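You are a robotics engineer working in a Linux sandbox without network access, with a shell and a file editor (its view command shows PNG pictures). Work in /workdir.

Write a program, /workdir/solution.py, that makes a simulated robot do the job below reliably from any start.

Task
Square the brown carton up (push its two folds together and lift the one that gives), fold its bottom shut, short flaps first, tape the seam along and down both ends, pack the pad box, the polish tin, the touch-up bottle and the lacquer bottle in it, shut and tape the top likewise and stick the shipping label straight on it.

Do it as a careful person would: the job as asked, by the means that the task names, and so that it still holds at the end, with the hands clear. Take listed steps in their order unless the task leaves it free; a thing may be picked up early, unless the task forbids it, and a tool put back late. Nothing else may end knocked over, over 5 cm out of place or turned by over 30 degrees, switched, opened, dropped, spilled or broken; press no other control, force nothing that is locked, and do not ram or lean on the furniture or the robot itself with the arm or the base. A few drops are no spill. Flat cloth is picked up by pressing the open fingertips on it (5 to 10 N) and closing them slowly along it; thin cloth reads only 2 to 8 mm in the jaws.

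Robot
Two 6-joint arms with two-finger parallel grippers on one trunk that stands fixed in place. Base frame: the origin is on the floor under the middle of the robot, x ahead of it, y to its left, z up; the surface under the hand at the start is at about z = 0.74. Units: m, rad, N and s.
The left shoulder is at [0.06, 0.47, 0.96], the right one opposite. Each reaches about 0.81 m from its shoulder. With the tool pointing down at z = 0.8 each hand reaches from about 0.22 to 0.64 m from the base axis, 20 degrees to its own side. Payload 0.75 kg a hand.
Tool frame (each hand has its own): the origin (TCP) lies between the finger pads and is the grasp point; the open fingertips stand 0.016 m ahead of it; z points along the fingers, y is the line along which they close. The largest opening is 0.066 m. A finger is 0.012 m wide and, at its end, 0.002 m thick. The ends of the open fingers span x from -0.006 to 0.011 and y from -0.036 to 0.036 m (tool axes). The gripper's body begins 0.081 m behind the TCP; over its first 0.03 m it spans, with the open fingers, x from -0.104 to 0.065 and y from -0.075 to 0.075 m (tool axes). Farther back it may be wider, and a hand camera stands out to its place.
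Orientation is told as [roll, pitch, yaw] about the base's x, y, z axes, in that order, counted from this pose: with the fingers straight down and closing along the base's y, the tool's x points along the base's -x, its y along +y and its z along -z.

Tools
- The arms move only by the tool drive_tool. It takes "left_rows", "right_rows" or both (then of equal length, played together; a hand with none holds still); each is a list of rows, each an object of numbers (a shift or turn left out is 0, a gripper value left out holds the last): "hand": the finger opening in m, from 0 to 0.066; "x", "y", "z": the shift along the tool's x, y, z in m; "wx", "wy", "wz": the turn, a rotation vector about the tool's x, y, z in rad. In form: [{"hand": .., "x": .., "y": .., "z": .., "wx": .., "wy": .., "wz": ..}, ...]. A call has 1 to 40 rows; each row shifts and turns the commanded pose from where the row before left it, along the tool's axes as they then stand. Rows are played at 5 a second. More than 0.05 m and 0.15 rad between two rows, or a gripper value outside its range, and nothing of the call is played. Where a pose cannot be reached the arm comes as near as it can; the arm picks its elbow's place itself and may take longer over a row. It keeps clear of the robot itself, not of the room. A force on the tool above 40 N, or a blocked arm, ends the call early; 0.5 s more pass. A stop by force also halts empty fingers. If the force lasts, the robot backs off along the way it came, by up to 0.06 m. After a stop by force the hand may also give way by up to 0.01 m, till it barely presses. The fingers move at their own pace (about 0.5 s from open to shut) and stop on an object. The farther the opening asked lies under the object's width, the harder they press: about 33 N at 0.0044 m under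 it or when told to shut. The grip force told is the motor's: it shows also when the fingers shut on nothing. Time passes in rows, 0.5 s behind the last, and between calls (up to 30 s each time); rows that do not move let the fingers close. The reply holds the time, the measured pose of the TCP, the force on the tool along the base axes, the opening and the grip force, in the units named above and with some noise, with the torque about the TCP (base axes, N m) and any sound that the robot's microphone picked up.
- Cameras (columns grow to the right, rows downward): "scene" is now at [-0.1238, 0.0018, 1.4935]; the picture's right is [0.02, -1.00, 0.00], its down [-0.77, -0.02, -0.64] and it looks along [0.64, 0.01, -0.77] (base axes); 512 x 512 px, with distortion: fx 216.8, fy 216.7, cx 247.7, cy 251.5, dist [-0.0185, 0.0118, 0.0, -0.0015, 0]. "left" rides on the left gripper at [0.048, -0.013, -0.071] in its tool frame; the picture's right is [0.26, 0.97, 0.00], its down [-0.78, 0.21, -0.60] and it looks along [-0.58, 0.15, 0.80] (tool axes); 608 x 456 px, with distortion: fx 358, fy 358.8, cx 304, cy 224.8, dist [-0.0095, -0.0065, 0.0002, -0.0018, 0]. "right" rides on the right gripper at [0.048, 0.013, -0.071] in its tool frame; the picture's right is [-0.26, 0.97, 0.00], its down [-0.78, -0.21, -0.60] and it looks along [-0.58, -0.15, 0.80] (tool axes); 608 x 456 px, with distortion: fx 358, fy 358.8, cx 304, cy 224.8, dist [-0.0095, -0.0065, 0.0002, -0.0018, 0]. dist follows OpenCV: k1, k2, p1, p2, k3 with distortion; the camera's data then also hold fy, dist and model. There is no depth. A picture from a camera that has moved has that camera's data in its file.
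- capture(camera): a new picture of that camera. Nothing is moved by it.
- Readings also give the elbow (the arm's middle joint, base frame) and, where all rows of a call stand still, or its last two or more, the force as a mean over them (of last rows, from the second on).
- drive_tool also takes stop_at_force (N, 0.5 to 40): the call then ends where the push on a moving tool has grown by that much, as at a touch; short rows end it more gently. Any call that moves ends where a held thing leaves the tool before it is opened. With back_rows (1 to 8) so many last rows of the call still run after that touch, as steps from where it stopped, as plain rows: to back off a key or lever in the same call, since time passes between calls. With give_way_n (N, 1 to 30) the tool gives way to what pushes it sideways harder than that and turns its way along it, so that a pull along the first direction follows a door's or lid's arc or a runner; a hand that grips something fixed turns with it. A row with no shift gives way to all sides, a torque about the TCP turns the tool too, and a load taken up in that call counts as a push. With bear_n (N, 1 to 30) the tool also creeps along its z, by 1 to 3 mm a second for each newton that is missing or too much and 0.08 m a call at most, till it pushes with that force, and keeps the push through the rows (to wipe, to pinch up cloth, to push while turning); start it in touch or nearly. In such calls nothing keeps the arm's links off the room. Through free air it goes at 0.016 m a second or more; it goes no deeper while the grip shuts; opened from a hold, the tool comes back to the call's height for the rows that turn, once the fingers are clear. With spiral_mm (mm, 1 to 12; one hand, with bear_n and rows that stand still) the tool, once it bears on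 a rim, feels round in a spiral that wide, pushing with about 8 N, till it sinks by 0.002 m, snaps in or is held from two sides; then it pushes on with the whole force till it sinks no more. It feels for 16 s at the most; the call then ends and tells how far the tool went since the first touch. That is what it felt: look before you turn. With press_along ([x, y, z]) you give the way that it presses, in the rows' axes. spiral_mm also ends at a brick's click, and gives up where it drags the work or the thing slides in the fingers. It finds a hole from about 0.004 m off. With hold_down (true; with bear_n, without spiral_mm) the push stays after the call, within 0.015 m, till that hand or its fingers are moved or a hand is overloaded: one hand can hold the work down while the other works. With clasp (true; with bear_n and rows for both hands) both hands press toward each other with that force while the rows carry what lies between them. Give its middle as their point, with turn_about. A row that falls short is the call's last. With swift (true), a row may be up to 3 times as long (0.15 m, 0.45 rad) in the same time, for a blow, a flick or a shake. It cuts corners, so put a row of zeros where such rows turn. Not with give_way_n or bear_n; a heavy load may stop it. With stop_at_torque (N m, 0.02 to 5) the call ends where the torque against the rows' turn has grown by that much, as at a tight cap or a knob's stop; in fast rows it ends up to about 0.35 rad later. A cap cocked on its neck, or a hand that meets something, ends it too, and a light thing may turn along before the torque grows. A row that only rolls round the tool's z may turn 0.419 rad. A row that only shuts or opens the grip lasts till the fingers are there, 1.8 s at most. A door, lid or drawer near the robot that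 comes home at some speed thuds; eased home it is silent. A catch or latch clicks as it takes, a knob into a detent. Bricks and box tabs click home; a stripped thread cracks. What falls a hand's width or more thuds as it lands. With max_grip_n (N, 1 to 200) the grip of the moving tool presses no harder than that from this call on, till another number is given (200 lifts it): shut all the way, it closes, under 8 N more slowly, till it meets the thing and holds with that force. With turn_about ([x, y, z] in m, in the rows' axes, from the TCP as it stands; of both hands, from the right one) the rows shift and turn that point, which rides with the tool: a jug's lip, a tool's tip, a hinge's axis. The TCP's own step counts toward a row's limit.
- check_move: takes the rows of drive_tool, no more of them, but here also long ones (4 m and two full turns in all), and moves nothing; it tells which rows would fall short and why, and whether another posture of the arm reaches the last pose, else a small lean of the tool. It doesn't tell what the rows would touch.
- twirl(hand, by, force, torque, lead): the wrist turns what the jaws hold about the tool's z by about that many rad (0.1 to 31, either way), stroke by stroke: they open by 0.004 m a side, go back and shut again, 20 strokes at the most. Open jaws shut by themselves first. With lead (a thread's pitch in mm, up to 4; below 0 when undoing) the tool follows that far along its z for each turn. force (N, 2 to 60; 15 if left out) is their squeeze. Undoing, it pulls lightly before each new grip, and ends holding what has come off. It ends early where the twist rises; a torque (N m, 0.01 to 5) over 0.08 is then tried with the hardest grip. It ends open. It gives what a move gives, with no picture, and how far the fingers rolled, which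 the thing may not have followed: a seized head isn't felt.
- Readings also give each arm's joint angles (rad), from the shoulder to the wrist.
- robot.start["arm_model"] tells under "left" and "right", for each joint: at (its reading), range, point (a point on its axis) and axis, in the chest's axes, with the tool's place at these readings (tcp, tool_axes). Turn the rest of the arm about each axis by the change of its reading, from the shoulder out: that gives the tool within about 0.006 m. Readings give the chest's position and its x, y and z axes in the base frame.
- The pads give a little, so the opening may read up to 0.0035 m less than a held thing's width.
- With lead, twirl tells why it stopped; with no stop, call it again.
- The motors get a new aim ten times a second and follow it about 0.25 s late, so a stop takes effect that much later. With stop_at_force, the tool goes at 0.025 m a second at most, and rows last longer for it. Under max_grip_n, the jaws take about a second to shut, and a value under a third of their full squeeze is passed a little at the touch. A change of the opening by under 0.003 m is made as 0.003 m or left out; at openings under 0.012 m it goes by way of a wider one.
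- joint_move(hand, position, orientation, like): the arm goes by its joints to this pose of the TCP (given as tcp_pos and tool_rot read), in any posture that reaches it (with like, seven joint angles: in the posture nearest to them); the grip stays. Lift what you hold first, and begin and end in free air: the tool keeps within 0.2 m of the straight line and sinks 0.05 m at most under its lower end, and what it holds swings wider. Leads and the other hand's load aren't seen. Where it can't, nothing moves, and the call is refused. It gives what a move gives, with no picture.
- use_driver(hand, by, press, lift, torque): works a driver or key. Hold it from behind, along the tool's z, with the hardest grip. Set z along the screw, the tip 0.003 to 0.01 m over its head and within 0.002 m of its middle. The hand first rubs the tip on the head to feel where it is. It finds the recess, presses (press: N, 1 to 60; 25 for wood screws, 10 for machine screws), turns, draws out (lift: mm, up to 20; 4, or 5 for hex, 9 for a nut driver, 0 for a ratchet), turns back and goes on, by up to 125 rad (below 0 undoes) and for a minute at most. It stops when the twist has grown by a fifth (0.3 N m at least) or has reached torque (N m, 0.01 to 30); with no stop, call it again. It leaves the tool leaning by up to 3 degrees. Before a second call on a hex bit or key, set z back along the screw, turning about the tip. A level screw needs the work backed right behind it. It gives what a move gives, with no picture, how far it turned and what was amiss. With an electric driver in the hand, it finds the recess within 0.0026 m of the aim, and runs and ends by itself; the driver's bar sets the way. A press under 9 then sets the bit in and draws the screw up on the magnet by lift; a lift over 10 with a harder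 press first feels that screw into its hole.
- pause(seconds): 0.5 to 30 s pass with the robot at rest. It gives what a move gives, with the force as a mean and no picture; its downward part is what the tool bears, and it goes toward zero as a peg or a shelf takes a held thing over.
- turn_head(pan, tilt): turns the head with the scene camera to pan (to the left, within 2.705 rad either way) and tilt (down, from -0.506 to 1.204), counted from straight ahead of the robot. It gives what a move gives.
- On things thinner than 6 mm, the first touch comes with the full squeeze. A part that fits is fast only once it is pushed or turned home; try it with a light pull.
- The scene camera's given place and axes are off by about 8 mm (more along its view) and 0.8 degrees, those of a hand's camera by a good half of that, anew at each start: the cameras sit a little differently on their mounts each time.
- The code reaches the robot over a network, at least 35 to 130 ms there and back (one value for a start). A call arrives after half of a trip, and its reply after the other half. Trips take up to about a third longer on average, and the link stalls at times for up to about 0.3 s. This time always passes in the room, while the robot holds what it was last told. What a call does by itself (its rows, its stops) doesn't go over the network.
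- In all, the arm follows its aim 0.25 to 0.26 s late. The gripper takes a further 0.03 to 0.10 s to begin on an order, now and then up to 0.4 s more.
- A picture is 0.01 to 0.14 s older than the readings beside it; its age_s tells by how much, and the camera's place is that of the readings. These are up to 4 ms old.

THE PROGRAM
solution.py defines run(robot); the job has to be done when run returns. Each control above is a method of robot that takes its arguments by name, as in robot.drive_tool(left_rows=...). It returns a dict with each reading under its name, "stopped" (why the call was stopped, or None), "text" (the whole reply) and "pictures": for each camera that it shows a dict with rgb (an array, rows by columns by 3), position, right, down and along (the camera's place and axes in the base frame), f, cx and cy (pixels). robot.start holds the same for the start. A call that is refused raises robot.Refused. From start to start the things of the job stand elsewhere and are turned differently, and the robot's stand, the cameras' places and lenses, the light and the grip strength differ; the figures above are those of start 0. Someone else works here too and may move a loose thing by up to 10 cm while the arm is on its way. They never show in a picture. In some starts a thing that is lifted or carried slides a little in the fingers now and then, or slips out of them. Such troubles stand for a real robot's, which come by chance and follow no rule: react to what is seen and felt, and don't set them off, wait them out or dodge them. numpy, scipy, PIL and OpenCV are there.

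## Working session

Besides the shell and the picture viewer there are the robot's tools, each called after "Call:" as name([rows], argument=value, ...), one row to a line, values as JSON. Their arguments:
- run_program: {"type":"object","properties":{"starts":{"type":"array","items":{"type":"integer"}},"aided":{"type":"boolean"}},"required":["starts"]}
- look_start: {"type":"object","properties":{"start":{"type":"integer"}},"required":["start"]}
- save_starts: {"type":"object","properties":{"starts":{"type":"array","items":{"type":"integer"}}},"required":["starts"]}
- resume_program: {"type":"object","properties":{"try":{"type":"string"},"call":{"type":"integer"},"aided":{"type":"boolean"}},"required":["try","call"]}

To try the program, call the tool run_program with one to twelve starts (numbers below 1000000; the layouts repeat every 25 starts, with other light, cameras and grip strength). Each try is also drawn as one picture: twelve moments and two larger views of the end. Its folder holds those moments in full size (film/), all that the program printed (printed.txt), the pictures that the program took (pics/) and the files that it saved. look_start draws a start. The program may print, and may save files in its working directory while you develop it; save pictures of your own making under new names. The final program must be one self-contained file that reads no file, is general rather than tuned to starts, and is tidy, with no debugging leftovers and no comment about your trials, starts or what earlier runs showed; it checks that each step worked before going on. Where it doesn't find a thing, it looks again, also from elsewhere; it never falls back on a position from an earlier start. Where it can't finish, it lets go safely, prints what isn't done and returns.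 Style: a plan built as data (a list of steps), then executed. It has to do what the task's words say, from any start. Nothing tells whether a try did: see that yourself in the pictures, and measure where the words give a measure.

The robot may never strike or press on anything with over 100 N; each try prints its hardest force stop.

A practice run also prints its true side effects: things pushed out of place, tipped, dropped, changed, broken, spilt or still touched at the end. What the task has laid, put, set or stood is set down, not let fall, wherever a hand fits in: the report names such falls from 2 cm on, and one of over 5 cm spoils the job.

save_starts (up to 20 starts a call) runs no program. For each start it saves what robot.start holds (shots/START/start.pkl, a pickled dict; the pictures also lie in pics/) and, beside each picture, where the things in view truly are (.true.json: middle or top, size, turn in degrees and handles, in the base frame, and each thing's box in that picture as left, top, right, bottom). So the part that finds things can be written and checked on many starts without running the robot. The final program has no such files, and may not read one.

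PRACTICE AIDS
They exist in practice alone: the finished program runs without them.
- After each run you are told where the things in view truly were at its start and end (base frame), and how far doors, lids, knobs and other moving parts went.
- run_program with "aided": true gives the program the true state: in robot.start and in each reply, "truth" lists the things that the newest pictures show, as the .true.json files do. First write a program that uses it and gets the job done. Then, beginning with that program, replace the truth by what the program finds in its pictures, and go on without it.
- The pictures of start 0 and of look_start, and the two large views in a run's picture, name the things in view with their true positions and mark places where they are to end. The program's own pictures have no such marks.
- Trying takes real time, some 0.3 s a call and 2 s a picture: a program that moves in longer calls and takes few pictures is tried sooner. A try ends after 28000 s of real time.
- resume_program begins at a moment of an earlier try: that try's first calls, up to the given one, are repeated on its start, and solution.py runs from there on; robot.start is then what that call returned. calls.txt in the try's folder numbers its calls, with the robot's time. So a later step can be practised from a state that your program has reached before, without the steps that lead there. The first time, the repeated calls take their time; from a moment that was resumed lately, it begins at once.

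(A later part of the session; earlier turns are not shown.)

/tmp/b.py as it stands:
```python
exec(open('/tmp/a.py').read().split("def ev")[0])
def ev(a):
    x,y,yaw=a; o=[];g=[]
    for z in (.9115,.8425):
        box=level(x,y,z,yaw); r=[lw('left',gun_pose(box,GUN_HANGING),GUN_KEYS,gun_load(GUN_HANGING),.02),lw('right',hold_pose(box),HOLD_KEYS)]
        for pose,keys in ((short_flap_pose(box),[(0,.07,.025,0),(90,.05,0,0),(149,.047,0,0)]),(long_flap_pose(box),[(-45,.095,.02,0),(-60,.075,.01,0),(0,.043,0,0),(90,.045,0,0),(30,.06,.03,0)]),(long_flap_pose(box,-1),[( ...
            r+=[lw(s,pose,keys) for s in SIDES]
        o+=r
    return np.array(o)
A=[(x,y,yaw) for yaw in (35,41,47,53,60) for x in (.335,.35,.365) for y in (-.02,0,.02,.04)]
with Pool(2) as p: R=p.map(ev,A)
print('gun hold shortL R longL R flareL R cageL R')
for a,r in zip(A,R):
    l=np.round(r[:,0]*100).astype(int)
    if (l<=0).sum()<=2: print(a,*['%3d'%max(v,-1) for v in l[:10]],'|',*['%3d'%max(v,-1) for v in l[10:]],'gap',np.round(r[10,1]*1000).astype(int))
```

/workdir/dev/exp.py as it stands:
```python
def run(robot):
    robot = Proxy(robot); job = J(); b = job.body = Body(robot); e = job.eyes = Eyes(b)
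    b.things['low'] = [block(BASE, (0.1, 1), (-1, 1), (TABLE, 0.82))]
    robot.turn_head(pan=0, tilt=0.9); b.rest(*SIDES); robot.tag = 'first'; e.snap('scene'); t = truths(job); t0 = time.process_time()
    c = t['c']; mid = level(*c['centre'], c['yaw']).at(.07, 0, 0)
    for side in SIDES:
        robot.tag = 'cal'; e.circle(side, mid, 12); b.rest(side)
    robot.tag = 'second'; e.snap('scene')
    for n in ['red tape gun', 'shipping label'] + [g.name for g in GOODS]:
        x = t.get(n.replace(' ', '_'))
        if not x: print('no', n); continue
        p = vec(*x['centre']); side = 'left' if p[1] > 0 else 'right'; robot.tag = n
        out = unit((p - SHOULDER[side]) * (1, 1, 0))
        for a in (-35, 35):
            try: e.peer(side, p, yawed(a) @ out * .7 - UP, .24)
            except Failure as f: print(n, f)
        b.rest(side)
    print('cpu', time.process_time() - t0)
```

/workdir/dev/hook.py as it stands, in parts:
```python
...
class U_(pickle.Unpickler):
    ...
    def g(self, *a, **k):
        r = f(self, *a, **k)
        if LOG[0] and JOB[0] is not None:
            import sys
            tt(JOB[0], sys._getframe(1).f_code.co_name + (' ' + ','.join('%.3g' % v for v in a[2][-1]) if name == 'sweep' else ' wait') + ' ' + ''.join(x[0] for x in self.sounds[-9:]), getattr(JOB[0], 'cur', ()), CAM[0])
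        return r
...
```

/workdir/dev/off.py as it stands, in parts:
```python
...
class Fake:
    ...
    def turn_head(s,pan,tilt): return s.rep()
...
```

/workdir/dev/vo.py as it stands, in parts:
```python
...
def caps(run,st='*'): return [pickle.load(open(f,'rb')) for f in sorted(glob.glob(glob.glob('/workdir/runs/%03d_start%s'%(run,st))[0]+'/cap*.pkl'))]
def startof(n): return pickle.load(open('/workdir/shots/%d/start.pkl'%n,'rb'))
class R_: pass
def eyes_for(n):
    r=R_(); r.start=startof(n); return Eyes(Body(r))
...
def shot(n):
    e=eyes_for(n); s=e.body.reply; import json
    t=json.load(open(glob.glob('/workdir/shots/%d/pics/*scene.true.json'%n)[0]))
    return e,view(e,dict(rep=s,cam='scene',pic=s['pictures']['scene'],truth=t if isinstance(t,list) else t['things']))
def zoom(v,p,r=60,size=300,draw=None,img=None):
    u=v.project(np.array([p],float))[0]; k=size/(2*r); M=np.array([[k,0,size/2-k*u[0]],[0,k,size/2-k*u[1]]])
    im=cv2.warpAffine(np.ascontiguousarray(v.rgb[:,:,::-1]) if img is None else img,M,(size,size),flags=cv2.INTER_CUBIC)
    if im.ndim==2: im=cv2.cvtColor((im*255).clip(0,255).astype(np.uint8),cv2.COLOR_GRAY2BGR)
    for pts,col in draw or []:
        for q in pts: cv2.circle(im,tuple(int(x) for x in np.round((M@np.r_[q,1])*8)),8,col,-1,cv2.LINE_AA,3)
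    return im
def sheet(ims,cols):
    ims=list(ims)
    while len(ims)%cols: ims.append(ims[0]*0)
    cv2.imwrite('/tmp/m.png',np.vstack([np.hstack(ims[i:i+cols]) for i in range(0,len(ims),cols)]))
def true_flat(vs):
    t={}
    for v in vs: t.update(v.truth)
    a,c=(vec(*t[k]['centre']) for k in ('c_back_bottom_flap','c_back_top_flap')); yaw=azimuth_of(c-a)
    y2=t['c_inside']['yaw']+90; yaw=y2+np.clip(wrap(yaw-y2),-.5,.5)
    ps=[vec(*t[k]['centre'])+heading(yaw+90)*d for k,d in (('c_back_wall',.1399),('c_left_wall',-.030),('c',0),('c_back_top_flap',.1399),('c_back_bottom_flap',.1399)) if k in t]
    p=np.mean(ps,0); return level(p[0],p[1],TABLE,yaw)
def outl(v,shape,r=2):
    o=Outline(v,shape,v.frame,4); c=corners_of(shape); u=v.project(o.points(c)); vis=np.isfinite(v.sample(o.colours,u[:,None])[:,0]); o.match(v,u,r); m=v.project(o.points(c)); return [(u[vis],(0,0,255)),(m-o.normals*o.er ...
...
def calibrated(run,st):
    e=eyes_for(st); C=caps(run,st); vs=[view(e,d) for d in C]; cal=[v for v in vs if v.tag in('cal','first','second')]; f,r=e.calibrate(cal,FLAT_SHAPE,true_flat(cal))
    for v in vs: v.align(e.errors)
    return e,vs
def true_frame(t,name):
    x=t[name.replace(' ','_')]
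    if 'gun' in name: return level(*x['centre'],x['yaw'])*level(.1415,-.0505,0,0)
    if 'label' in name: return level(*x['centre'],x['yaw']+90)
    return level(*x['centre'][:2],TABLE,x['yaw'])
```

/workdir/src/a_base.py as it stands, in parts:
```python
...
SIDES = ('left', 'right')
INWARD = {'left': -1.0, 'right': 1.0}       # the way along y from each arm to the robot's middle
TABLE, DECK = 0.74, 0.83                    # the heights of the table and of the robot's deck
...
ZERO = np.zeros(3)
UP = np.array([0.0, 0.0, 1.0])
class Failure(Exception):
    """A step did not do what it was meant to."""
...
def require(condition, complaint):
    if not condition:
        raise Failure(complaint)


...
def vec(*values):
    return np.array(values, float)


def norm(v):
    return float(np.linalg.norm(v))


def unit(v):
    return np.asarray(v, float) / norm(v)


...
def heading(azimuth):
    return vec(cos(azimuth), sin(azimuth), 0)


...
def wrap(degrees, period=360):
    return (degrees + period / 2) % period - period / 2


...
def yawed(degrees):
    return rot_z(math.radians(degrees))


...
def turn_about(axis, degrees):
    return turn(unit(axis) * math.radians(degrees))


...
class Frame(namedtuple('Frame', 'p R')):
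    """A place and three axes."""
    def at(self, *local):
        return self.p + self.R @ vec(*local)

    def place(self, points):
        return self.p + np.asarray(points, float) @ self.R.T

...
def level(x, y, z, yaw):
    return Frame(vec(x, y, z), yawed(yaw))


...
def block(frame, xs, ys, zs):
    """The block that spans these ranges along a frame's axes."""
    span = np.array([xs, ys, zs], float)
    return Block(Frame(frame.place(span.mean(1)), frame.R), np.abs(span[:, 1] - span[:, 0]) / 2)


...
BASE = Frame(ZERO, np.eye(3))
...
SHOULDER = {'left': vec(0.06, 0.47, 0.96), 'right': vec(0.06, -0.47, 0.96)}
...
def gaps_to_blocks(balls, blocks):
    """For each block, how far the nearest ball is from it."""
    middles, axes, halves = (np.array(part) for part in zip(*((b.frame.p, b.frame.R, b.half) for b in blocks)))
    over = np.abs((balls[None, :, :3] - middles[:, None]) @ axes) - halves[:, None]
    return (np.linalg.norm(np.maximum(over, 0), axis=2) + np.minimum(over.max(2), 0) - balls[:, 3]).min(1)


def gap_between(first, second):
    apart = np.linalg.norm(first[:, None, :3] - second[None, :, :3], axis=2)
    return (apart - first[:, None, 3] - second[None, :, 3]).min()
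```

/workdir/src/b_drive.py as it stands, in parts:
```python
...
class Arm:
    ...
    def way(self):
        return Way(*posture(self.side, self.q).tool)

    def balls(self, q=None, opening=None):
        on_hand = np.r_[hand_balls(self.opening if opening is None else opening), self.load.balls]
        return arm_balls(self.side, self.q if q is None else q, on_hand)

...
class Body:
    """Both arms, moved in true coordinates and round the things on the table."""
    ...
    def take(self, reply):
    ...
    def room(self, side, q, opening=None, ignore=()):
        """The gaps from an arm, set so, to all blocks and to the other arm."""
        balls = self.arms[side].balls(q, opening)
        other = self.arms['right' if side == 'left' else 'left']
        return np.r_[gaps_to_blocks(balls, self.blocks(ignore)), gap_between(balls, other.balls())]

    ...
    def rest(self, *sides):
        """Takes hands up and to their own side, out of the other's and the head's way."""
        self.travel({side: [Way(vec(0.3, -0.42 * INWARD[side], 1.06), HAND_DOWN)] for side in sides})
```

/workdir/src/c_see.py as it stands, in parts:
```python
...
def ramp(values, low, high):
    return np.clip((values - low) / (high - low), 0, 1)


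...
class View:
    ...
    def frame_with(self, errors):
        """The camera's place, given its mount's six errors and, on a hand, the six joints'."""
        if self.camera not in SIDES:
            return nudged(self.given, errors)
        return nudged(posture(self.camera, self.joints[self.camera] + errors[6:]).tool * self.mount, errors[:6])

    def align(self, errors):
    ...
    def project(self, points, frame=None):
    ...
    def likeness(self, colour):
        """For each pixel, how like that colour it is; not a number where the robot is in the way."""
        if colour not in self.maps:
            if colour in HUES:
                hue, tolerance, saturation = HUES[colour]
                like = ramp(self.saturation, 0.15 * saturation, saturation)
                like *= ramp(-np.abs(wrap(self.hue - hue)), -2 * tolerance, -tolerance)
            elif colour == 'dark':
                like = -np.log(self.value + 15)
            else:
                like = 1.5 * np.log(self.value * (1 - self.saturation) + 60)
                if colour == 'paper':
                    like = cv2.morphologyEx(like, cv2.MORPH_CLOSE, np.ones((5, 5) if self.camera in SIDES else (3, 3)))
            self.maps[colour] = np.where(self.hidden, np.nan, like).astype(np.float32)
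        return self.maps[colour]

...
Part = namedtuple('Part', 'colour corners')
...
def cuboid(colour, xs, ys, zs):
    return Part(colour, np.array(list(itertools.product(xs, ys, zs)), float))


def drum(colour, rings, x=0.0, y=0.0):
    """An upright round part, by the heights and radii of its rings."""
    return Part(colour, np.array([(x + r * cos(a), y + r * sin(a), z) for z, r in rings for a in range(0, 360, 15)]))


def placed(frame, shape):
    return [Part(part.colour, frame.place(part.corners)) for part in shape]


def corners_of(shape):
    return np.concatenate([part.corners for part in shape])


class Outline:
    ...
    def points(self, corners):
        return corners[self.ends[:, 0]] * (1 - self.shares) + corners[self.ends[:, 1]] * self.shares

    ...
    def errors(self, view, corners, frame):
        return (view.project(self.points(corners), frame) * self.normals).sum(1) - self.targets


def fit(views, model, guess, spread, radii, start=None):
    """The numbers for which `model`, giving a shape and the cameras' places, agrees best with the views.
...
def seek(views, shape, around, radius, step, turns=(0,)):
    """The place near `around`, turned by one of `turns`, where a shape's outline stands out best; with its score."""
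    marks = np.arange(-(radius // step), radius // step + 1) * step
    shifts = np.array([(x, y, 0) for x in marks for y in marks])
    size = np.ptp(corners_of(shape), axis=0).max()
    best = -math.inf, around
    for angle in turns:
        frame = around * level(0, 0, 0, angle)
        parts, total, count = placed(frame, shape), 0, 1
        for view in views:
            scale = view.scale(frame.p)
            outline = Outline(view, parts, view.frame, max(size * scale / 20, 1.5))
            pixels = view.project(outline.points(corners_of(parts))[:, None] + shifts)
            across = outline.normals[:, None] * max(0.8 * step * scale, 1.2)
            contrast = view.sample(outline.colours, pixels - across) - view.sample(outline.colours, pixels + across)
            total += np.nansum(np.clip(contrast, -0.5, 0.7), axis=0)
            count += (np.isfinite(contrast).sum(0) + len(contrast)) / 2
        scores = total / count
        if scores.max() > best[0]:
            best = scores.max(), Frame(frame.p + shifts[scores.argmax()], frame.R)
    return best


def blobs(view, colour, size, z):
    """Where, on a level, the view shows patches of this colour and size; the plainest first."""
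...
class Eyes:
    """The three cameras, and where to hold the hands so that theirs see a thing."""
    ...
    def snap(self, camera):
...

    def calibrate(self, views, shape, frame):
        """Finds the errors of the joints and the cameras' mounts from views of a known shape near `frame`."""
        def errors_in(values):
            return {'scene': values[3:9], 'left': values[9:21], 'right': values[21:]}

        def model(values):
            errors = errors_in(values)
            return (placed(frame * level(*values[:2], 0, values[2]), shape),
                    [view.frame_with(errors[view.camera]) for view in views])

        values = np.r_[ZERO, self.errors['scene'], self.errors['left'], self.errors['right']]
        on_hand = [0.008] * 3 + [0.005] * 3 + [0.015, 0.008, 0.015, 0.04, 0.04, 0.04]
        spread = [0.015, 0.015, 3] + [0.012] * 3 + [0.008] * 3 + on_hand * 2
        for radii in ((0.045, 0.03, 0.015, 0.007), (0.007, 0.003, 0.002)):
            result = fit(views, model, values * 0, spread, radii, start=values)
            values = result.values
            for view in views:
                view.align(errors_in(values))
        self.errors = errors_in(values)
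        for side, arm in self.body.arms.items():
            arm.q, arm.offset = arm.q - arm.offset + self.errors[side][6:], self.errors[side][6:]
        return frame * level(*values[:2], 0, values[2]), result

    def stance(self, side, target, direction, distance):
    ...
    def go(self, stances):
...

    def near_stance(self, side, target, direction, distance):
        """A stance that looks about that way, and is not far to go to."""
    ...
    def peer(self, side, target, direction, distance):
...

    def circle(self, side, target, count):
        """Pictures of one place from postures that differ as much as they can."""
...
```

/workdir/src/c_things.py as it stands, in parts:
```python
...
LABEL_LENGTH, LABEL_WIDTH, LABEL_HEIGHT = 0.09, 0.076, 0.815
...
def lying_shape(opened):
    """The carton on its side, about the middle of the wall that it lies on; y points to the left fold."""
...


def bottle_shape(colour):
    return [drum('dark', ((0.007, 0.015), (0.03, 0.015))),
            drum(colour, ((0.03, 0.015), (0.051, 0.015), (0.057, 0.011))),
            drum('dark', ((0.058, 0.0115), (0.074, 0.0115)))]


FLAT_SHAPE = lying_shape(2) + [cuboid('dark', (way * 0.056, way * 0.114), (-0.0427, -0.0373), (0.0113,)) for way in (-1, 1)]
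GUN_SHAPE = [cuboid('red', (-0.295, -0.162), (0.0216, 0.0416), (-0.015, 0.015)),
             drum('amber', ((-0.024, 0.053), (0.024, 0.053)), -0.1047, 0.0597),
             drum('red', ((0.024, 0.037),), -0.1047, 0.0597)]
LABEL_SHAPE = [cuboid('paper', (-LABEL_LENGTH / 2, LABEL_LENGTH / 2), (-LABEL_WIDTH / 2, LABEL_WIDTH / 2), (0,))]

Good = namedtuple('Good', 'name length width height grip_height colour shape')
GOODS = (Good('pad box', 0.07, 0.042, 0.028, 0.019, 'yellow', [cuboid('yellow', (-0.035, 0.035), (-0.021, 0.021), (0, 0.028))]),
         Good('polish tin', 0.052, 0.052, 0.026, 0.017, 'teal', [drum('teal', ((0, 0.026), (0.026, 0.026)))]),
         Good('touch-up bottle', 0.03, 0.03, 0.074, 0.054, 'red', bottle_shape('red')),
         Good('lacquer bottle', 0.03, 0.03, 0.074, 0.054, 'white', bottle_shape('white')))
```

```bash
cd /workdir && cp -r src src_068 && python - <<'EOF'
s=open('src/c_things.py').read()
s=s[:s.index('def bottle_shape')]+'''def bottle_shape(colour):
    return [drum('dark', ((0.0105, 0.0148), (0.0315, 0.0148))),
            drum(colour, ((0.0315, 0.0148), (0.05, 0.0148), (0.057, 0.0112))),
            drum('dark', ((0.057, 0.0108), (0.073, 0.0108)))]


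def gun_shape():
    """About the roller, with x away from the handle, y toward the roll and z up as the gun lies."""
    handle = [(x, 0.0316 + y, z) for x in (-0.2945, -0.165) for wide, high in ((0.011, 0.0118), (0.0073, 0.0155))
              for y in (-wide, wide) for z in (-high, high)]
    return [Part('red', np.array(handle)), drum('amber', ((-0.024, 0.0546), (0.024, 0.0546)), *ROLL[:2]),
            drum('red', ((0.0235, 0.0378),), *ROLL[:2])]


def label_shape():
    """About its middle, with x along its length, from the end that stands over the feeder's edge."""
    return [cuboid('paper', (-LABEL_LENGTH / 2, LABEL_LENGTH / 2), (-LABEL_WIDTH / 2, LABEL_WIDTH / 2), (0,))]


# A thing shows as a patch of `colour` and `size` at `spot`. Its frame lies at the height `z`, turned by one of `turns`,
# and it takes up `spans`. A good's frame lies in the middle of its underside.
Thing = namedtuple('Thing', 'name shape colour spot size z turns spans')


def good(name, shape, colour, length, width, height):
    return Thing(name, shape, colour, UP * 0.6 * height, (length + width) / 2, TABLE, range(0, 180, 10 if length > width else 180),
                 [((-length / 2, length / 2), (-width / 2, width / 2), (0, height))])


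ROLL = vec(-0.1047, 0.0597, 0.024)
SLITS = [cuboid('dark', (way * 0.056, way * 0.114), (-0.0427, -0.0373), (0.0113,)) for way in (-1, 1)]
PEEL_BAR = [cuboid('paper', (-0.021, -0.014), (-0.05, 0.05), (0,))]
FLAT = Thing('carton', lying_shape(2) + SLITS, 'card', vec(0, -0.07, 0.01), 0.25, TABLE, range(-60, 61, 5), None)
GUN = Thing('tape gun', gun_shape(), 'red', ROLL, 0.07, TABLE + 0.029, range(-60, 61, 5),
            [((-0.185, 0.013), (-0.013, 0.114), (-0.029, 0.029)), ((-0.296, -0.16), (0.02, 0.043), (-0.029, 0.016))])
LABEL = Thing('label', label_shape() + PEEL_BAR, 'paper', ZERO, 0.08, LABEL_HEIGHT, range(-70, 71, 7),
              [((-0.021, 0.1), (-0.062, 0.062), (TABLE - LABEL_HEIGHT, 0)), ((-0.045, 0), (-0.038, 0.038), (-0.003, 0))])
PAD_BOX = good('pad box', [cuboid('yellow', (-0.035, 0.035), (-0.021, 0.021), (0, 0.028))], 'yellow', 0.07, 0.042, 0.028)
TIN = good('polish tin', [drum('teal', ((0, 0.0258), (0.0255, 0.0258)))], 'teal', 0.052, 0.052, 0.026)
TOUCH_UP = good('touch-up bottle', bottle_shape('red'), 'red', 0.03, 0.03, 0.074)
LACQUER = good('lacquer bottle', bottle_shape('white'), 'white', 0.03, 0.03, 0.074)
GOODS = (PAD_BOX, TIN, TOUCH_UP, LACQUER)


# ---------------------------------------------------------------- finding things

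class Job:
    """The robot, and what it knows of the things on the table."""

    def __init__(self, robot):
        self.body = Body(robot)
        self.eyes = Eyes(self.body)
        self.places = {}                # name: frame, for the loose things whose place is known
        self.held = {}                  # side: the thing in that hand, and the tool in the thing's frame
        self.carton = None              # the carton's frame
        self.opened = 2                 # the angle of its corners
        self.flaps = vec(0, 0, 0, 0)    # how far its upper flaps are folded in
        self.lower = 0                  # and its lower ones

    def note(self, thing, frame):
        self.places[thing.name] = frame
        self.body.things[thing.name] = [block(frame, *span) for span in thing.spans]

    def note_backdrop(self, x):
        """Nothing is known of what stands beyond the things of the job, so the arms keep out of there."""
        self.body.things['backdrop'] = [block(Frame(vec(x, 0, TABLE), turn_about((0, 1, 0), 22)), (0, 0.3), (-1, 1), (0, 0.3))]


def hunt(job, thing, view):
    """The places where a view may show a thing, the likeliest first."""
    others = [b for name, blocks in job.body.things.items() if name not in (thing.name, 'backdrop', 'unknown') for b in blocks]
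    seeds = [p for p in blobs(view, thing.colour, thing.size, thing.z + thing.spot[2])
             if 0.18 < p[0] < 0.8 and abs(p[1]) < 0.8 and not (others and gaps_to_blocks(np.r_[p, 0][None], others).min() < 0.004)]
    centring = Frame(-thing.spot * (1, 1, 0), np.eye(3))
    options = [seek([view], placed(centring, thing.shape), level(*p[:2], thing.z, 0), 0.012 + 0.3 * thing.size,
                    0.001 + 0.04 * thing.size, thing.turns) for p in seeds[:25 if len(thing.turns) == 1 else 5]]
    return [frame * centring for score, frame in sorted(options, key=lambda option: -option[0]) if score > 0.07]


def measure(thing, views, guess, radius, turns=(0,)):
    """A thing's place within `radius` of a guess, if the views bear it out; else None."""
    centring = Frame(-thing.spot * (1, 1, 0), np.eye(3))
    shape = placed(centring, thing.shape)
    _, near = seek(views, shape, guess * centring.inverse, radius, max(radius / 9, 0.002), turns)
    result = fit(views, lambda v: (placed(near * level(*v[:2], 0, v[2]), shape), [view.frame for view in views]),
                 ZERO, (0.006, 0.006, 8 if len(thing.turns) > 1 else 0.01), (0.006, 0.003, 0.002))
    x, y, yaw = result.values
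    return near * level(x, y, 0, yaw) * centring if result.support > 0.42 and result.seen > 25 else None


def inspect(job, thing, guess):
    """Looks at a supposed place from near by and from two sides; returns the thing's place, or None."""
    spot = guess.at(*thing.spot)
    side = 'left' if spot[1] > 0 else 'right'
    outward = unit((spot - SHOULDER[side]) * (1, 1, 0))
    if abs(job.body.arms[OTHER[side]].way.p[1] - spot[1]) < 0.3:
        job.body.rest(OTHER[side])
    views = [job.eyes.peer(side, spot, yawed(angle) @ outward * 0.7 - UP, 0.2 + thing.size) for angle in (-35, 35)]
    return measure(thing, views, level(*guess.p, 0) if thing.size < 0.06 else guess, 0.025,
                   thing.turns if thing.size < 0.06 else range(-21, 22, 3))


def overviews(job):
    """Ever new views of the whole table: from the head, and then from each hand."""
    job.body.rest(*SIDES)
    yield job.eyes.snap('scene')
    for side, y in (('left', 0.1), ('right', -0.1), ('left', 0.4), ('right', -0.45)):
        yield job.eyes.peer(side, vec(0.5, y, TABLE), vec(0.3, 0.2 * INWARD[side], -1), 0.42)
        job.body.rest(side)


def guesses(job, thing):
    if thing.name in job.places:
        yield job.places.pop(thing.name)
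    for view in overviews(job):
        yield from hunt(job, thing, view)[:2]


def find(job, thing):
    """Makes sure of where a thing is: first where it was last seen, then wherever something like it shows."""
    for guess in guesses(job, thing):
        frame = inspect(job, thing, guess)
        if frame:
            job.note(thing, frame)
            return frame
    raise Failure(f'the {thing.name} is not to be seen')


def confirm(job, thing, side):
    """A last look from the hand that is about to take a thing, or has just left it."""
    frame = measure(thing, [job.eyes.snap(side)], job.places[thing.name], 0.008)
    if frame is None:
        del job.places[thing.name]
        raise Failure(f'the {thing.name} is not where it was')
    job.note(thing, frame)
    return frame


def watch(job, target):
    """Pictures of the carton from the head and from both hands."""
    eyes = job.eyes
    eyes.go({side: eyes.near_stance(side, target, vec(0.35, 0.7 * INWARD[side], -1), 0.36) for side in SIDES})
    return [eyes.snap(camera) for camera in ('scene', *SIDES)]


def look_at_carton(job, shape_for, guess, spread):
    """Measures the carton's place and the numbers that `shape_for` takes, which it returns."""
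    frame = job.carton
    for radius, turns in ((0.02, range(-12, 13, 4)), (0.13, range(-60, 61, 6)), (0.05, range(-90, 91, 6))):
        shape = shape_for(*guess)
        views = watch(job, frame.place(corners_of(shape).mean(0)))
        _, frame = seek(views, shape, frame, radius, max(radius / 12, 0.004), turns)
        result = fit(views, lambda v: (placed(frame * level(*v[:2], 0, v[2]), shape_for(*v[3:])), [w.frame for w in views]),
                     (0, 0, 0, *guess), (0.01, 0.01, 6, *spread), (0.025, 0.015, 0.008, 0.004, 0.003))
        if result.support > 0.55:
            job.carton = frame * level(*result.values[:2], 0, result.values[2])
            return result.values[3:]
    raise Failure('the carton is not as it should be')


def find_flat(job):
    for pan, tilt in ((0, 0.9), (0.5, 0.9), (-0.5, 0.9), (0, 0.6)):
        job.body.take(job.body.robot.turn_head(pan=pan, tilt=tilt))
        view = job.eyes.snap('scene')
        for guess in hunt(job, FLAT, view)[:1]:
            return view, guess
    raise Failure('the carton is not to be seen')


def calibrate(job):
    """Finds the flat carton, and learns from it how far the arms' and the cameras' readings are off."""
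    body, eyes = job.body, job.eyes
    body.things['unknown'] = [block(BASE, (0.1, 1), (-1, 1), (TABLE, TABLE + 0.08))]
    body.rest(*SIDES)
    view, guess = find_flat(job)
    job.note_backdrop(guess.p[0] + 0.34)
    views = [view]
    for side in SIDES:
        views += eyes.circle(side, guess.at(*FLAT.spot), 12)
        body.rest(side)
    job.carton, support = eyes.calibrate(views, FLAT.shape, guess)
    require(support > 0.7, 'the pictures of the flat carton do not agree')
    note_lying(job)


def survey(job):
    """Finds all other things: roughly from the head, so that the arms keep clear of them, and then from near by."""
    view = next(overviews(job))
    for thing in (GUN, LABEL, *GOODS):
        for guess in hunt(job, thing, view)[:1]:
            job.note(thing, guess)
    job.note_backdrop(0.8)
    for thing in (LABEL, *sorted(GOODS, key=lambda g: -job.places.get(g.name, BASE).p[1])):
        job.note_backdrop(max([job.places.get(LABEL.name, job.carton).p[0] + 0.12]
                              + [job.places[g.name].p[0] + 0.045 for g in GOODS if g.name in job.places]))
        find(job, thing)
    del job.body.things['unknown']


'''
open('src/c_things.py','w').write(s)
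s=open('src/c_see.py').read().replace("        return frame * level(*values[:2], 0, values[2]), result\n","        return frame * level(*values[:2], 0, values[2]), result.support\n"); open('src/c_see.py','w').write(s)
s=open('src/a_base.py').read().replace("INWARD = {","OTHER = {'left': 'right', 'right': 'left'}\nINWARD = {"); open('src/a_base.py','w').write(s)
s=open('src/b_drive.py').read().replace("        other = self.arms['right' if side == 'left' else 'left']\n","").replace("gap_between(balls, other.balls())","gap_between(balls, self.arms[OTHER[side]].balls())"); open('src/b_drive.py','w').write(s)
EOF
cat > /tmp/a.py <<'EOF'
exec(open('/workdir/dev/vo.py').read())
NAME={'tape gun':'red tape gun','label':'shipping label'}
def test(job,v,n):
    o=[]
    for th in (GUN,LABEL,*GOODS):
        t0=time.time(); h=hunt(job,th,v); nm=NAME.get(th.name,th.name)
        if nm.replace(' ','_') not in v.truth: o.append('  --  '); continue
        T=true_frame(v.truth,nm); d=[norm((f.at(*th.spot)-T.at(*th.spot))[:2]) for f in h]; k=next((i for i,x in enumerate(d) if x<.03),None)
        o.append(('%s#%d %2dmm'%(th.name[:3],k,d[k]*1e3)+(' %3d'%wrap(h[k].yaw-T.yaw,180) if len(th.turns)>1 else '')) if k is not None else th.name[:3]+' MISS(%d)'%len(h))
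        job.note(th,T if k is None else h[k])
    print(n,' | '.join(o))
for n in range(25):
    e,v=shot(n); t=v.truth; r=R_(); r.start=startof(n); job=Job(r); job.eyes=e
    k='c_back_wall'; yaw=t['c_inside']['yaw']+90; p=vec(*t[k]['centre'])+heading(yaw+90)*.14; T=level(p[0],p[1],TABLE,yaw)
    h=hunt(job,FLAT,v); print('flat',np.round((h[0].p-T.p)[:2]*1e3),round(h[0].yaw-T.yaw),end=' ')
    r=fit([v],lambda x:(placed(T,FLAT.shape),[v.frame_with(x)]),np.zeros(6),[.012]*3+[.008]*3,(.04,.02,.01,.005)); e.errors['scene']=r.values; v.align(e.errors)
    test(job,v,n)
EOF
sed -i 's/FLAT_SHAPE/FLAT.shape/' dev/vo.py; time python /tmp/a.py
```

```text
flat [25. 22.] -1 0   --   | lab#0 11mm -51 | pad#0  3mm  -5 | pol#0  1mm | tou#0  4mm | lac#1  4mm
flat [-17. -22.] 0 1 tap#0  6mm  -2 | lab#0 10mm   0 | pad#0  3mm   4 | pol#0  4mm | tou#0 11mm | lac MISS(17)
flat [19.  5.] -1 2 tap#0  3mm   0 | lab#0  3mm  -1 | pad#0  5mm   0 | pol#0  3mm | tou#0  6mm | lac#1  5mm
flat [26.  4.] 1 3 tap#0  4mm   3 | lab#0  3mm   2 | pad#0  3mm   6 | pol MISS(0) | tou#0  7mm | lac#0  7mm
flat [ 4. 26.] -2 4   --   | lab#0  6mm   3 | pad#0  0mm   4 | pol#0  3mm | tou#0  4mm | lac MISS(21)
flat [-8. -3.] 1 5 tap#0  6mm  -2 | lab#0  4mm   2 | pad#0  3mm  -3 | pol#0  5mm | tou#0  6mm | lac#0  7mm
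flat [2. 1.] 2 6   --   | lab#0  3mm   2 | pad#0  3mm  -2 | pol#0  1mm | tou#0  9mm | lac#0  2mm
flat [5. 6.] -1 7 tap#0  2mm  -1 | lab#0  4mm  -2 | pad#0  4mm -17 | pol#0  3mm | tou#0  4mm | lac MISS(13)
flat [10. 17.] 0 8 tap#0  5mm  -2 | lab#0  2mm   0 | pad#0  0mm  -2 | pol#0  4mm | tou#0  7mm | lac#0  6mm
flat [  5. -14.] 0 9 tap#0  5mm  -2 | lab MISS(3) | pad#0  0mm  -1 | pol#0  0mm | tou#0  6mm | lac#0  3mm
flat [-3.  2.] 0 10   --   | lab#0  4mm   0 | pad#0  3mm   0 | pol#0  1mm | tou#0  5mm | lac#0  2mm
flat [ 4. -8.] 0 11 tap#0  4mm  -2 | lab MISS(3) | pad#0  2mm  -6 | pol#0  3mm | tou#0  3mm | lac#0  3mm
flat [16.  1.] 1 12 tap#0  4mm   1 | lab MISS(2) | pad#0  0mm   3 | pol#0  3mm | tou#0  6mm | lac#0  4mm
flat [ 4. -2.] -2 13   --   | lab#0  1mm  -2 | pad#0  5mm   0 | pol#0  5mm | tou#0  6mm | lac MISS(19)
flat [ 7. 11.] 0 14 tap#0  4mm  -2 | lab#0 12mm   7 | pad#0  5mm  -4 | pol#0  2mm | tou#0  6mm | lac#0  4mm
flat [2. 0.] 1 15 tap#0  4mm  -2 | lab MISS(1) | pad#0  3mm   3 | pol#0  3mm | tou#0  5mm | lac#1  4mm
flat [  8. -12.] 0 16 tap#0  5mm  -2 | lab#0  2mm   0 | pad#0  2mm  -7 | pol#0  1mm | tou#0  4mm | lac#1  4mm
flat [-4.  2.] 0 17 tap#0  6mm  -2 | lab#0  2mm   0 | pad#0  4mm   3 | pol#0  2mm | tou MISS(0) | lac#1  3mm
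flat [10.  6.] 2 18 tap#0  4mm  -2 | lab#1 24mm -40 | pad#0  0mm  -5 | pol#0  0mm | tou#0  5mm | lac#0  7mm
flat [16. -1.] -1 19 tap#0  3mm  -1 | lab#0  8mm   0 | pad#0  2mm  -6 | pol#0  2mm | tou#0  6mm | lac#0  3mm
flat [0. 3.] 0 20 tap#0  3mm   1 | lab#0  4mm   1 | pad#0  1mm   2 | pol#0  3mm | tou#0  5mm | lac#0  4mm
flat [ 7. 25.] 1 21   --   | lab#0  7mm  -1 | pad#0  5mm   2 | pol#0  4mm | tou#0  5mm | lac MISS(15)
flat [ 7. 15.] 0 22 tap#0  5mm  -2 | lab#0  5mm   0 | pad#0  1mm  -1 | pol#0  4mm | tou#0  4mm | lac#1  4mm
flat [  0. -10.] 0 23 tap#0  4mm  -2 | lab#0  7mm  -7 | pad#0  3mm  -1 | pol#0  1mm | tou#0  6mm | lac#0  5mm
flat [2. 0.] -1 24 tap#0  5mm  -2 | lab#0  2mm   2 | pad#0  0mm   1 | pol#0  1mm | tou#0  7mm | lac#0  3mm
real	0m19.501s
user	0m24.468s
sys	0m0.142s
```

```bash
cd /workdir && cat >> /tmp/a.py <<'EOF'
EOF
python - <<'EOF'
s=open('/tmp/a.py').read().split('for n in range(25):')[0]
s+='''
ims=[]
def show(job,v,n):
    th=LACQUER; h=hunt(job,th,v); T=true_frame(v.truth,th.name)
    sc=[seek([v],th.shape,f,0,.002)[0] for f in h[:3]]
    print('     ',[(round(float(a),2),np.round(f.p[:2],2).tolist(),'OK' if norm(f.p-T.p)<.03 else '') for a,f in zip(sc,h)])
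    f=next(f for f in h if norm(f.p-T.p)>.03); ims.append(zoom(v,f.at(0,0,.04),25,200,outl(v,placed(f,th.shape))[:1]))
for run,n in [(69,k) for k in (0,3,7,12,18,21)]+[(None,k) for k in (2,15,16,17,22,5)]:
    if run: e=eyes_for(n); v=view(e,caps(run,n)[0])
    else: e,v=shot(n)
    t=v.truth; r=R_(); r.start=startof(n); job=Job(r); job.eyes=e
    k='c_back_wall'; yaw=t['c_inside']['yaw']+90; p=vec(*t[k]['centre'])+heading(yaw+90)*.14; T=level(p[0],p[1],TABLE,yaw)
    r=fit([v],lambda x:(placed(T,FLAT.shape),[v.frame_with(x)]),np.zeros(6),[.012]*3+[.008]*3,(.04,.02,.01,.005)); e.errors['scene']=r.values; v.align(e.errors)
    test(job,v,n); show(job,v,n)
sheet(ims,6)
'''
open('/tmp/b.py','w').write(s)
EOF
python /tmp/b.py
```

```text
Traceback (most recent call last):
  File "/tmp/b.py", line 23, in <module>
    k='c_back_wall'; yaw=t['c_inside']['yaw']+90; p=vec(*t[k]['centre'])+heading(yaw+90)*.14; T=level(p[0],p[1],TABLE,yaw)
                                                         ~^^^
KeyError: 'c_back_wall'
```

View /tmp/m.png

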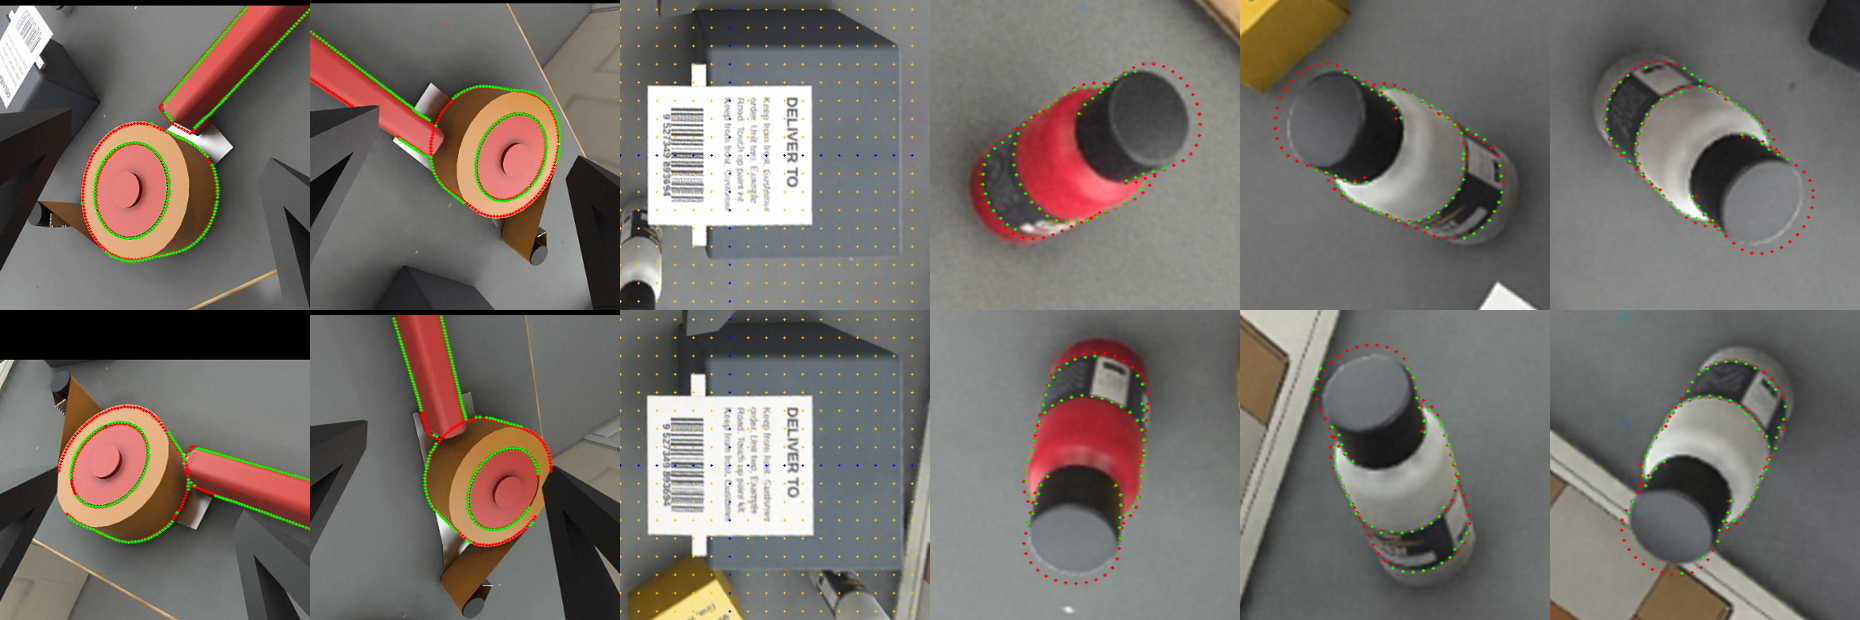

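```bash
cd /workdir && sed -i 's/    t=v.truth; r=R_/    v.truth={**shot(n)[1].truth,**v.truth}; t=v.truth; r=R_/' /tmp/b.py && python /tmp/b.py
```

```text
0 tap#0  1mm   1 | lab#0  0mm  -2 | pad#0  1mm  -5 | pol#0  0mm | tou#0  5mm | lac#1  5mm
      [(0.26, [0.51, -0.17], ''), (0.18, [0.51, 0.08], 'OK'), (0.15, [0.74, 0.09], '')]
3 tap#0  5mm   3 | lab#0  5mm   2 | pad#0  5mm   6 | pol#0  2mm | tou#0  5mm | lac#0  8mm
      [(0.32, [0.72, 0.24], 'OK'), (0.17, [0.74, 0.45], ''), (0.15, [0.48, 0.47], '')]
7 tap#0  2mm  -1 | lab#0  3mm  -2 | pad#0  5mm   2 | pol#0  4mm | tou#0  4mm | lac MISS(12)
      [(0.22, [0.41, -0.22], ''), (0.19, [0.68, 0.11], ''), (0.17, [0.66, 0.2], '')]
12 tap#0  5mm   1 | lab#0  8mm   0 | pad#0  2mm   3 | pol#0  1mm | tou#0  7mm | lac#0  4mm
      [(0.33, [0.54, -0.28], 'OK'), (0.2, [0.42, -0.27], ''), (0.17, [0.76, 0.13], '')]
18 tap#0  4mm  -2 | lab#0  0mm   2 | pad#0  3mm  -5 | pol#0  0mm | tou#0  5mm | lac MISS(14)
      [(0.27, [0.51, -0.14], ''), (0.17, [0.68, 0.06], ''), (0.15, [0.5, -0.24], '')]
21 tap#0  2mm   0 | lab#0  4mm  -1 | pad#0  5mm   2 | pol#0  7mm | tou#0  4mm | lac#0  5mm
      [(0.28, [0.59, 0.05], 'OK'), (0.24, [0.43, -0.29], ''), (0.18, [0.64, 0.06], '')]
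2 tap#0  3mm   0 | lab#0  3mm  -1 | pad#0  5mm   0 | pol#0  3mm | tou#0  6mm | lac#1  5mm
      [(0.25, [0.46, -0.22], ''), (0.22, [0.53, -0.04], 'OK'), (0.17, [0.58, 0.39], '')]
15 tap#0  4mm  -2 | lab MISS(1) | pad#0  3mm   3 | pol#0  3mm | tou#0  5mm | lac#1  4mm
      [(0.24, [0.63, -0.18], ''), (0.23, [0.48, -0.18], 'OK'), (0.14, [0.75, 0.12], '')]
16 tap#0  5mm  -2 | lab#0  2mm   0 | pad#0  2mm  -7 | pol#0  1mm | tou#0  4mm | lac#1  4mm
      [(0.29, [0.64, 0.15], ''), (0.26, [0.55, 0.03], 'OK'), (0.2, [0.7, 0.17], '')]
17 tap#0  6mm  -2 | lab#0  2mm   0 | pad#0  4mm   3 | pol#0  2mm | tou MISS(0) | lac#1  3mm
      [(0.19, [0.44, -0.14], ''), (0.18, [0.52, 0.12], 'OK'), (0.15, [0.7, 0.18], '')]
22 tap#0  5mm  -2 | lab#0  5mm   0 | pad#0  1mm  -1 | pol#0  4mm | tou#0  4mm | lac#1  4mm
      [(0.23, [0.63, -0.15], ''), (0.19, [0.53, -0.02], 'OK'), (0.13, [0.7, 0.03], '')]
5 tap#0  6mm  -2 | lab#0  4mm   2 | pad#0  3mm  -3 | pol#0  5mm | tou#0  6mm | lac#0  7mm
      [(0.25, [0.49, -0.19], 'OK'), (0.2, [0.46, -0.11], ''), (0.18, [0.7, 0.23], '')]
```

```bash
cd /workdir && python - <<'EOF'
s=open('src/c_things.py').read()
a=s.index('def hunt'); b=s.index('def measure')
s=s[:a]+'''def hunt(job, thing, view):
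    """The places where a view may show a thing, the likeliest first.

    Round things are tried all over the table, the others round the patches of their colour.
    """
    def is_free(point, margin):
        return (0.18 < point[0] < 0.8 and abs(point[1]) < 0.8
                and not (taken and gaps_to_blocks(np.r_[point, margin][None], taken).min() < 0))

    taken = [b for name, blocks in job.body.things.items() if name not in (thing.name, 'backdrop', 'unknown') for b in blocks]
    if len(thing.turns) == 1:
        seeds, radius = itertools.product(np.arange(0.21, 0.8, 0.06), np.arange(-0.75, 0.76, 0.06)), 0.032
    else:
        patches = blobs(view, thing.colour, thing.size, thing.z + thing.spot[2])
        seeds, radius = [p[:2] for p in patches if is_free(p, 0)][:8], 0.012 + 0.3 * thing.size
    centring = Frame(-thing.spot * (1, 1, 0), np.eye(3))
    options = [seek([view], placed(centring, thing.shape), level(*seed, thing.z, 0), radius, 0.002 + 0.03 * thing.size, thing.turns)
               for seed in seeds]
    found = []
    for score, frame in sorted(options, key=lambda option: -option[0]):
        if score > 0.07 and is_free(frame.at(0, 0, thing.spot[2]), 0.012) and all(norm(frame.p - f.p) > 0.03 for f in found):
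            found.append(frame)
    return [frame * centring for frame in found]


'''+s[b:]
open('src/c_things.py','w').write(s)
s=open('src/c_see.py').read()
s=s.replace("like = -np.log(self.value + 15)","like = -np.log(self.value * (1 + 2 * ramp(self.saturation, 0.15, 0.65)) + 15)")
s=s.replace("""            pixels = view.project(outline.points(corners_of(parts))[:, None] + shifts)
""","""            pixels = view.project(outline.points(corners_of(parts))[:, None] + shifts)
""")
s=s.replace("total, count = placed(frame, shape), 0, 1","total, count = placed(frame, shape), np.zeros(len(shifts)), 1")
open('src/c_see.py','w').write(s)
EOF
time python /tmp/b.py
```

```text
0 tap#0  1mm   1 | lab#0  1mm  -2 | pad#0  3mm  -5 | pol#0  1mm | tou#0  6mm | lac#4  6mm
      [(0.2, [0.46, -0.08], ''), (0.2, [0.58, -0.75], ''), (0.2, [0.4, 0.36], '')]
3 tap#0  6mm  -2 | lab#0  5mm   2 | pad#0  2mm  -4 | pol#0  4mm | tou#0  1mm | lac#0  8mm
      [(0.36, [0.72, 0.24], 'OK'), (0.22, [0.68, 0.13], ''), (0.22, [0.56, 0.14], '')]
7 tap#0  2mm  -1 | lab#0  3mm  -2 | pad#0  5mm   2 | pol#0  4mm | tou#0  3mm | lac#0  5mm
      [(0.3, [0.62, 0.1], 'OK'), (0.19, [0.68, 0.11], ''), (0.19, [0.65, -0.1], '')]
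12 tap#0  5mm   1 | lab#0  8mm   0 | pad#0  2mm   3 | pol#0  2mm | tou#0  4mm | lac#0  4mm
      [(0.33, [0.54, -0.28], 'OK'), (0.2, [0.36, 0.31], ''), (0.17, [0.37, 0.24], '')]
18 tap#0  4mm  -2 | lab#0  0mm   2 | pad#0  2mm  -5 | pol#0  1mm | tou#0  3mm | lac#0  8mm
      [(0.29, [0.52, -0.31], 'OK'), (0.21, [0.38, 0.33], ''), (0.19, [0.43, -0.19], '')]
21 tap#0  2mm   0 | lab#0  4mm  -1 | pad#0  5mm   2 | pol#0  7mm | tou#0  6mm | lac#0  4mm
      [(0.28, [0.59, 0.05], 'OK'), (0.22, [0.32, -0.1], ''), (0.21, [0.64, 0.06], '')]
2 tap#0  3mm   0 | lab#0  4mm  -1 | pad#0  5mm   0 | pol#0  4mm | tou#0  3mm | lac#0  5mm
      [(0.26, [0.53, -0.04], 'OK'), (0.19, [0.58, 0.39], ''), (0.19, [0.7, -0.02], '')]
15 tap#0  4mm  -2 | lab MISS(2) | pad#0  3mm   3 | pol#0  3mm | tou#0  4mm | lac#0  4mm
      [(0.24, [0.48, -0.18], 'OK'), (0.23, [0.54, 0.0], ''), (0.22, [0.57, -0.15], '')]
16 tap#0  5mm  -2 | lab#0  2mm   0 | pad#0  2mm  -7 | pol#0  1mm | tou#0  2mm | lac#0  4mm
      [(0.26, [0.55, 0.03], 'OK'), (0.2, [0.59, -0.1], ''), (0.19, [0.5, 0.03], '')]
17 tap#0  6mm  -2 | lab#0  2mm   0 | pad#0  3mm   3 | pol#0  3mm | tou MISS(36) | lac#2  3mm
      [(0.2, [0.58, 0.36], ''), (0.18, [0.7, -0.03], ''), (0.17, [0.52, 0.12], 'OK')]
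22 tap#0  5mm  -2 | lab#0  5mm   0 | pad#0  1mm  -1 | pol#0  2mm | tou#0  3mm | lac#6  3mm
      [(0.19, [0.62, -0.15], ''), (0.18, [0.58, 0.26], ''), (0.19, [0.34, 0.29], '')]
5 tap#0  6mm  -2 | lab#0  4mm   2 | pad#0  2mm  -3 | pol#0  4mm | tou#0  5mm | lac#0  7mm
      [(0.25, [0.49, -0.19], 'OK'), (0.2, [0.63, 0.44], ''), (0.18, [0.47, 0.01], '')]
real	0m27.248s
user	0m29.084s
sys	0m0.068s
```

```bash
cd /workdir && sed -i 's/total += np.nansum(np.clip(contrast, -0.5, 0.7), axis=0)/total += np.nansum(np.tanh(contrast \/ 0.2), axis=0)/' src/c_see.py && sed -i 's/score > 0.07 and/score > 0.25 and/' src/c_things.py && sed -i 's/f=next(f for f in h if norm(f.p-T.p)>.03)/f=next((f for f in h if norm(f.p-T.p)>.03),T)/' /tmp/b.py && python /tmp/b.py
```

```text
0 tap#0  5mm   1 | lab#0  1mm  -2 | pad#0  1mm -15 | pol#0  1mm | tou#0  3mm | lac#1  9mm
      [(0.46, [0.72, -0.14], ''), (0.43, [0.51, 0.08], 'OK'), (0.39, [0.73, 0.08], '')]
3 tap#0  9mm  -2 | lab#0  5mm   2 | pad#0  2mm  -4 | pol#0  4mm | tou#0  1mm | lac#0 10mm
      [(0.67, [0.71, 0.24], 'OK'), (0.46, [0.68, 0.13], ''), (0.48, [0.59, 0.14], '')]
7 tap#0  3mm  -1 | lab#0  5mm  -2 | pad#0  5mm  -7 | pol#0  4mm | tou#0  1mm | lac#0  9mm
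      [(0.53, [0.62, 0.1], 'OK'), (0.38, [0.65, -0.08], ''), (0.43, [0.35, 0.44], '')]
12 tap#0  0mm   1 | lab#0  3mm   0 | pad#0  2mm   3 | pol#0  3mm | tou#0  4mm | lac#0  4mm
      [(0.65, [0.54, -0.28], 'OK'), (0.42, [0.36, 0.31], ''), (0.4, [0.78, -0.09], '')]
18 tap#0  5mm  -2 | lab#0  3mm   2 | pad#0  2mm  -5 | pol#0  1mm | tou#0  3mm | lac#0  8mm
      [(0.62, [0.52, -0.31], 'OK'), (0.46, [0.7, -0.15], ''), (0.42, [0.39, 0.33], '')]
21 tap#0  4mm   0 | lab#0  5mm  -1 | pad#0  5mm   2 | pol#0  7mm | tou#0  2mm | lac#0 10mm
      [(0.64, [0.58, 0.05], 'OK'), (0.51, [0.65, 0.06], ''), (0.47, [0.32, -0.1], '')]
2 tap#0  1mm   0 | lab#0  4mm  -1 | pad#0  9mm   0 | pol#0  4mm | tou#0  5mm | lac#0  5mm
      [(0.48, [0.52, -0.04], 'OK'), (0.46, [0.7, -0.02], ''), (0.38, [0.36, 0.44], '')]
15 tap#0  3mm  -2 | lab MISS(1) | pad#0  3mm   3 | pol#0  3mm | tou#0  6mm | lac#0  4mm
      [(0.59, [0.48, -0.18], 'OK'), (0.47, [0.54, 0.05], ''), (0.44, [0.54, -0.0], '')]
16 tap#0  5mm  -2 | lab#0  2mm   0 | pad#0  2mm   3 | pol#0  1mm | tou#0  2mm | lac#0  7mm
      [(0.61, [0.55, 0.03], 'OK'), (0.45, [0.69, 0.19], ''), (0.44, [0.69, 0.02], '')]
17 tap#0  6mm  -2 | lab#0  6mm   0 | pad#0  3mm   3 | pol#0  3mm | tou MISS(11) | lac#2  3mm
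      [(0.41, [0.7, -0.03], ''), (0.35, [0.58, 0.36], ''), (0.35, [0.52, 0.12], 'OK')]
22 tap#0  5mm  -2 | lab#0  9mm  -7 | pad#0  1mm  -1 | pol#0  6mm | tou#0  3mm | lac#2  5mm
      [(0.48, [0.69, -0.13], ''), (0.45, [0.62, -0.15], ''), (0.49, [0.53, -0.02], 'OK')]
5 tap#0  6mm  -2 | lab#0  4mm   2 | pad#0  4mm -13 | pol#0  4mm | tou#4  3mm | lac#0  7mm
      [(0.6, [0.49, -0.19], 'OK'), (0.42, [0.7, 0.24], ''), (0.38, [0.63, 0.44], '')]
```

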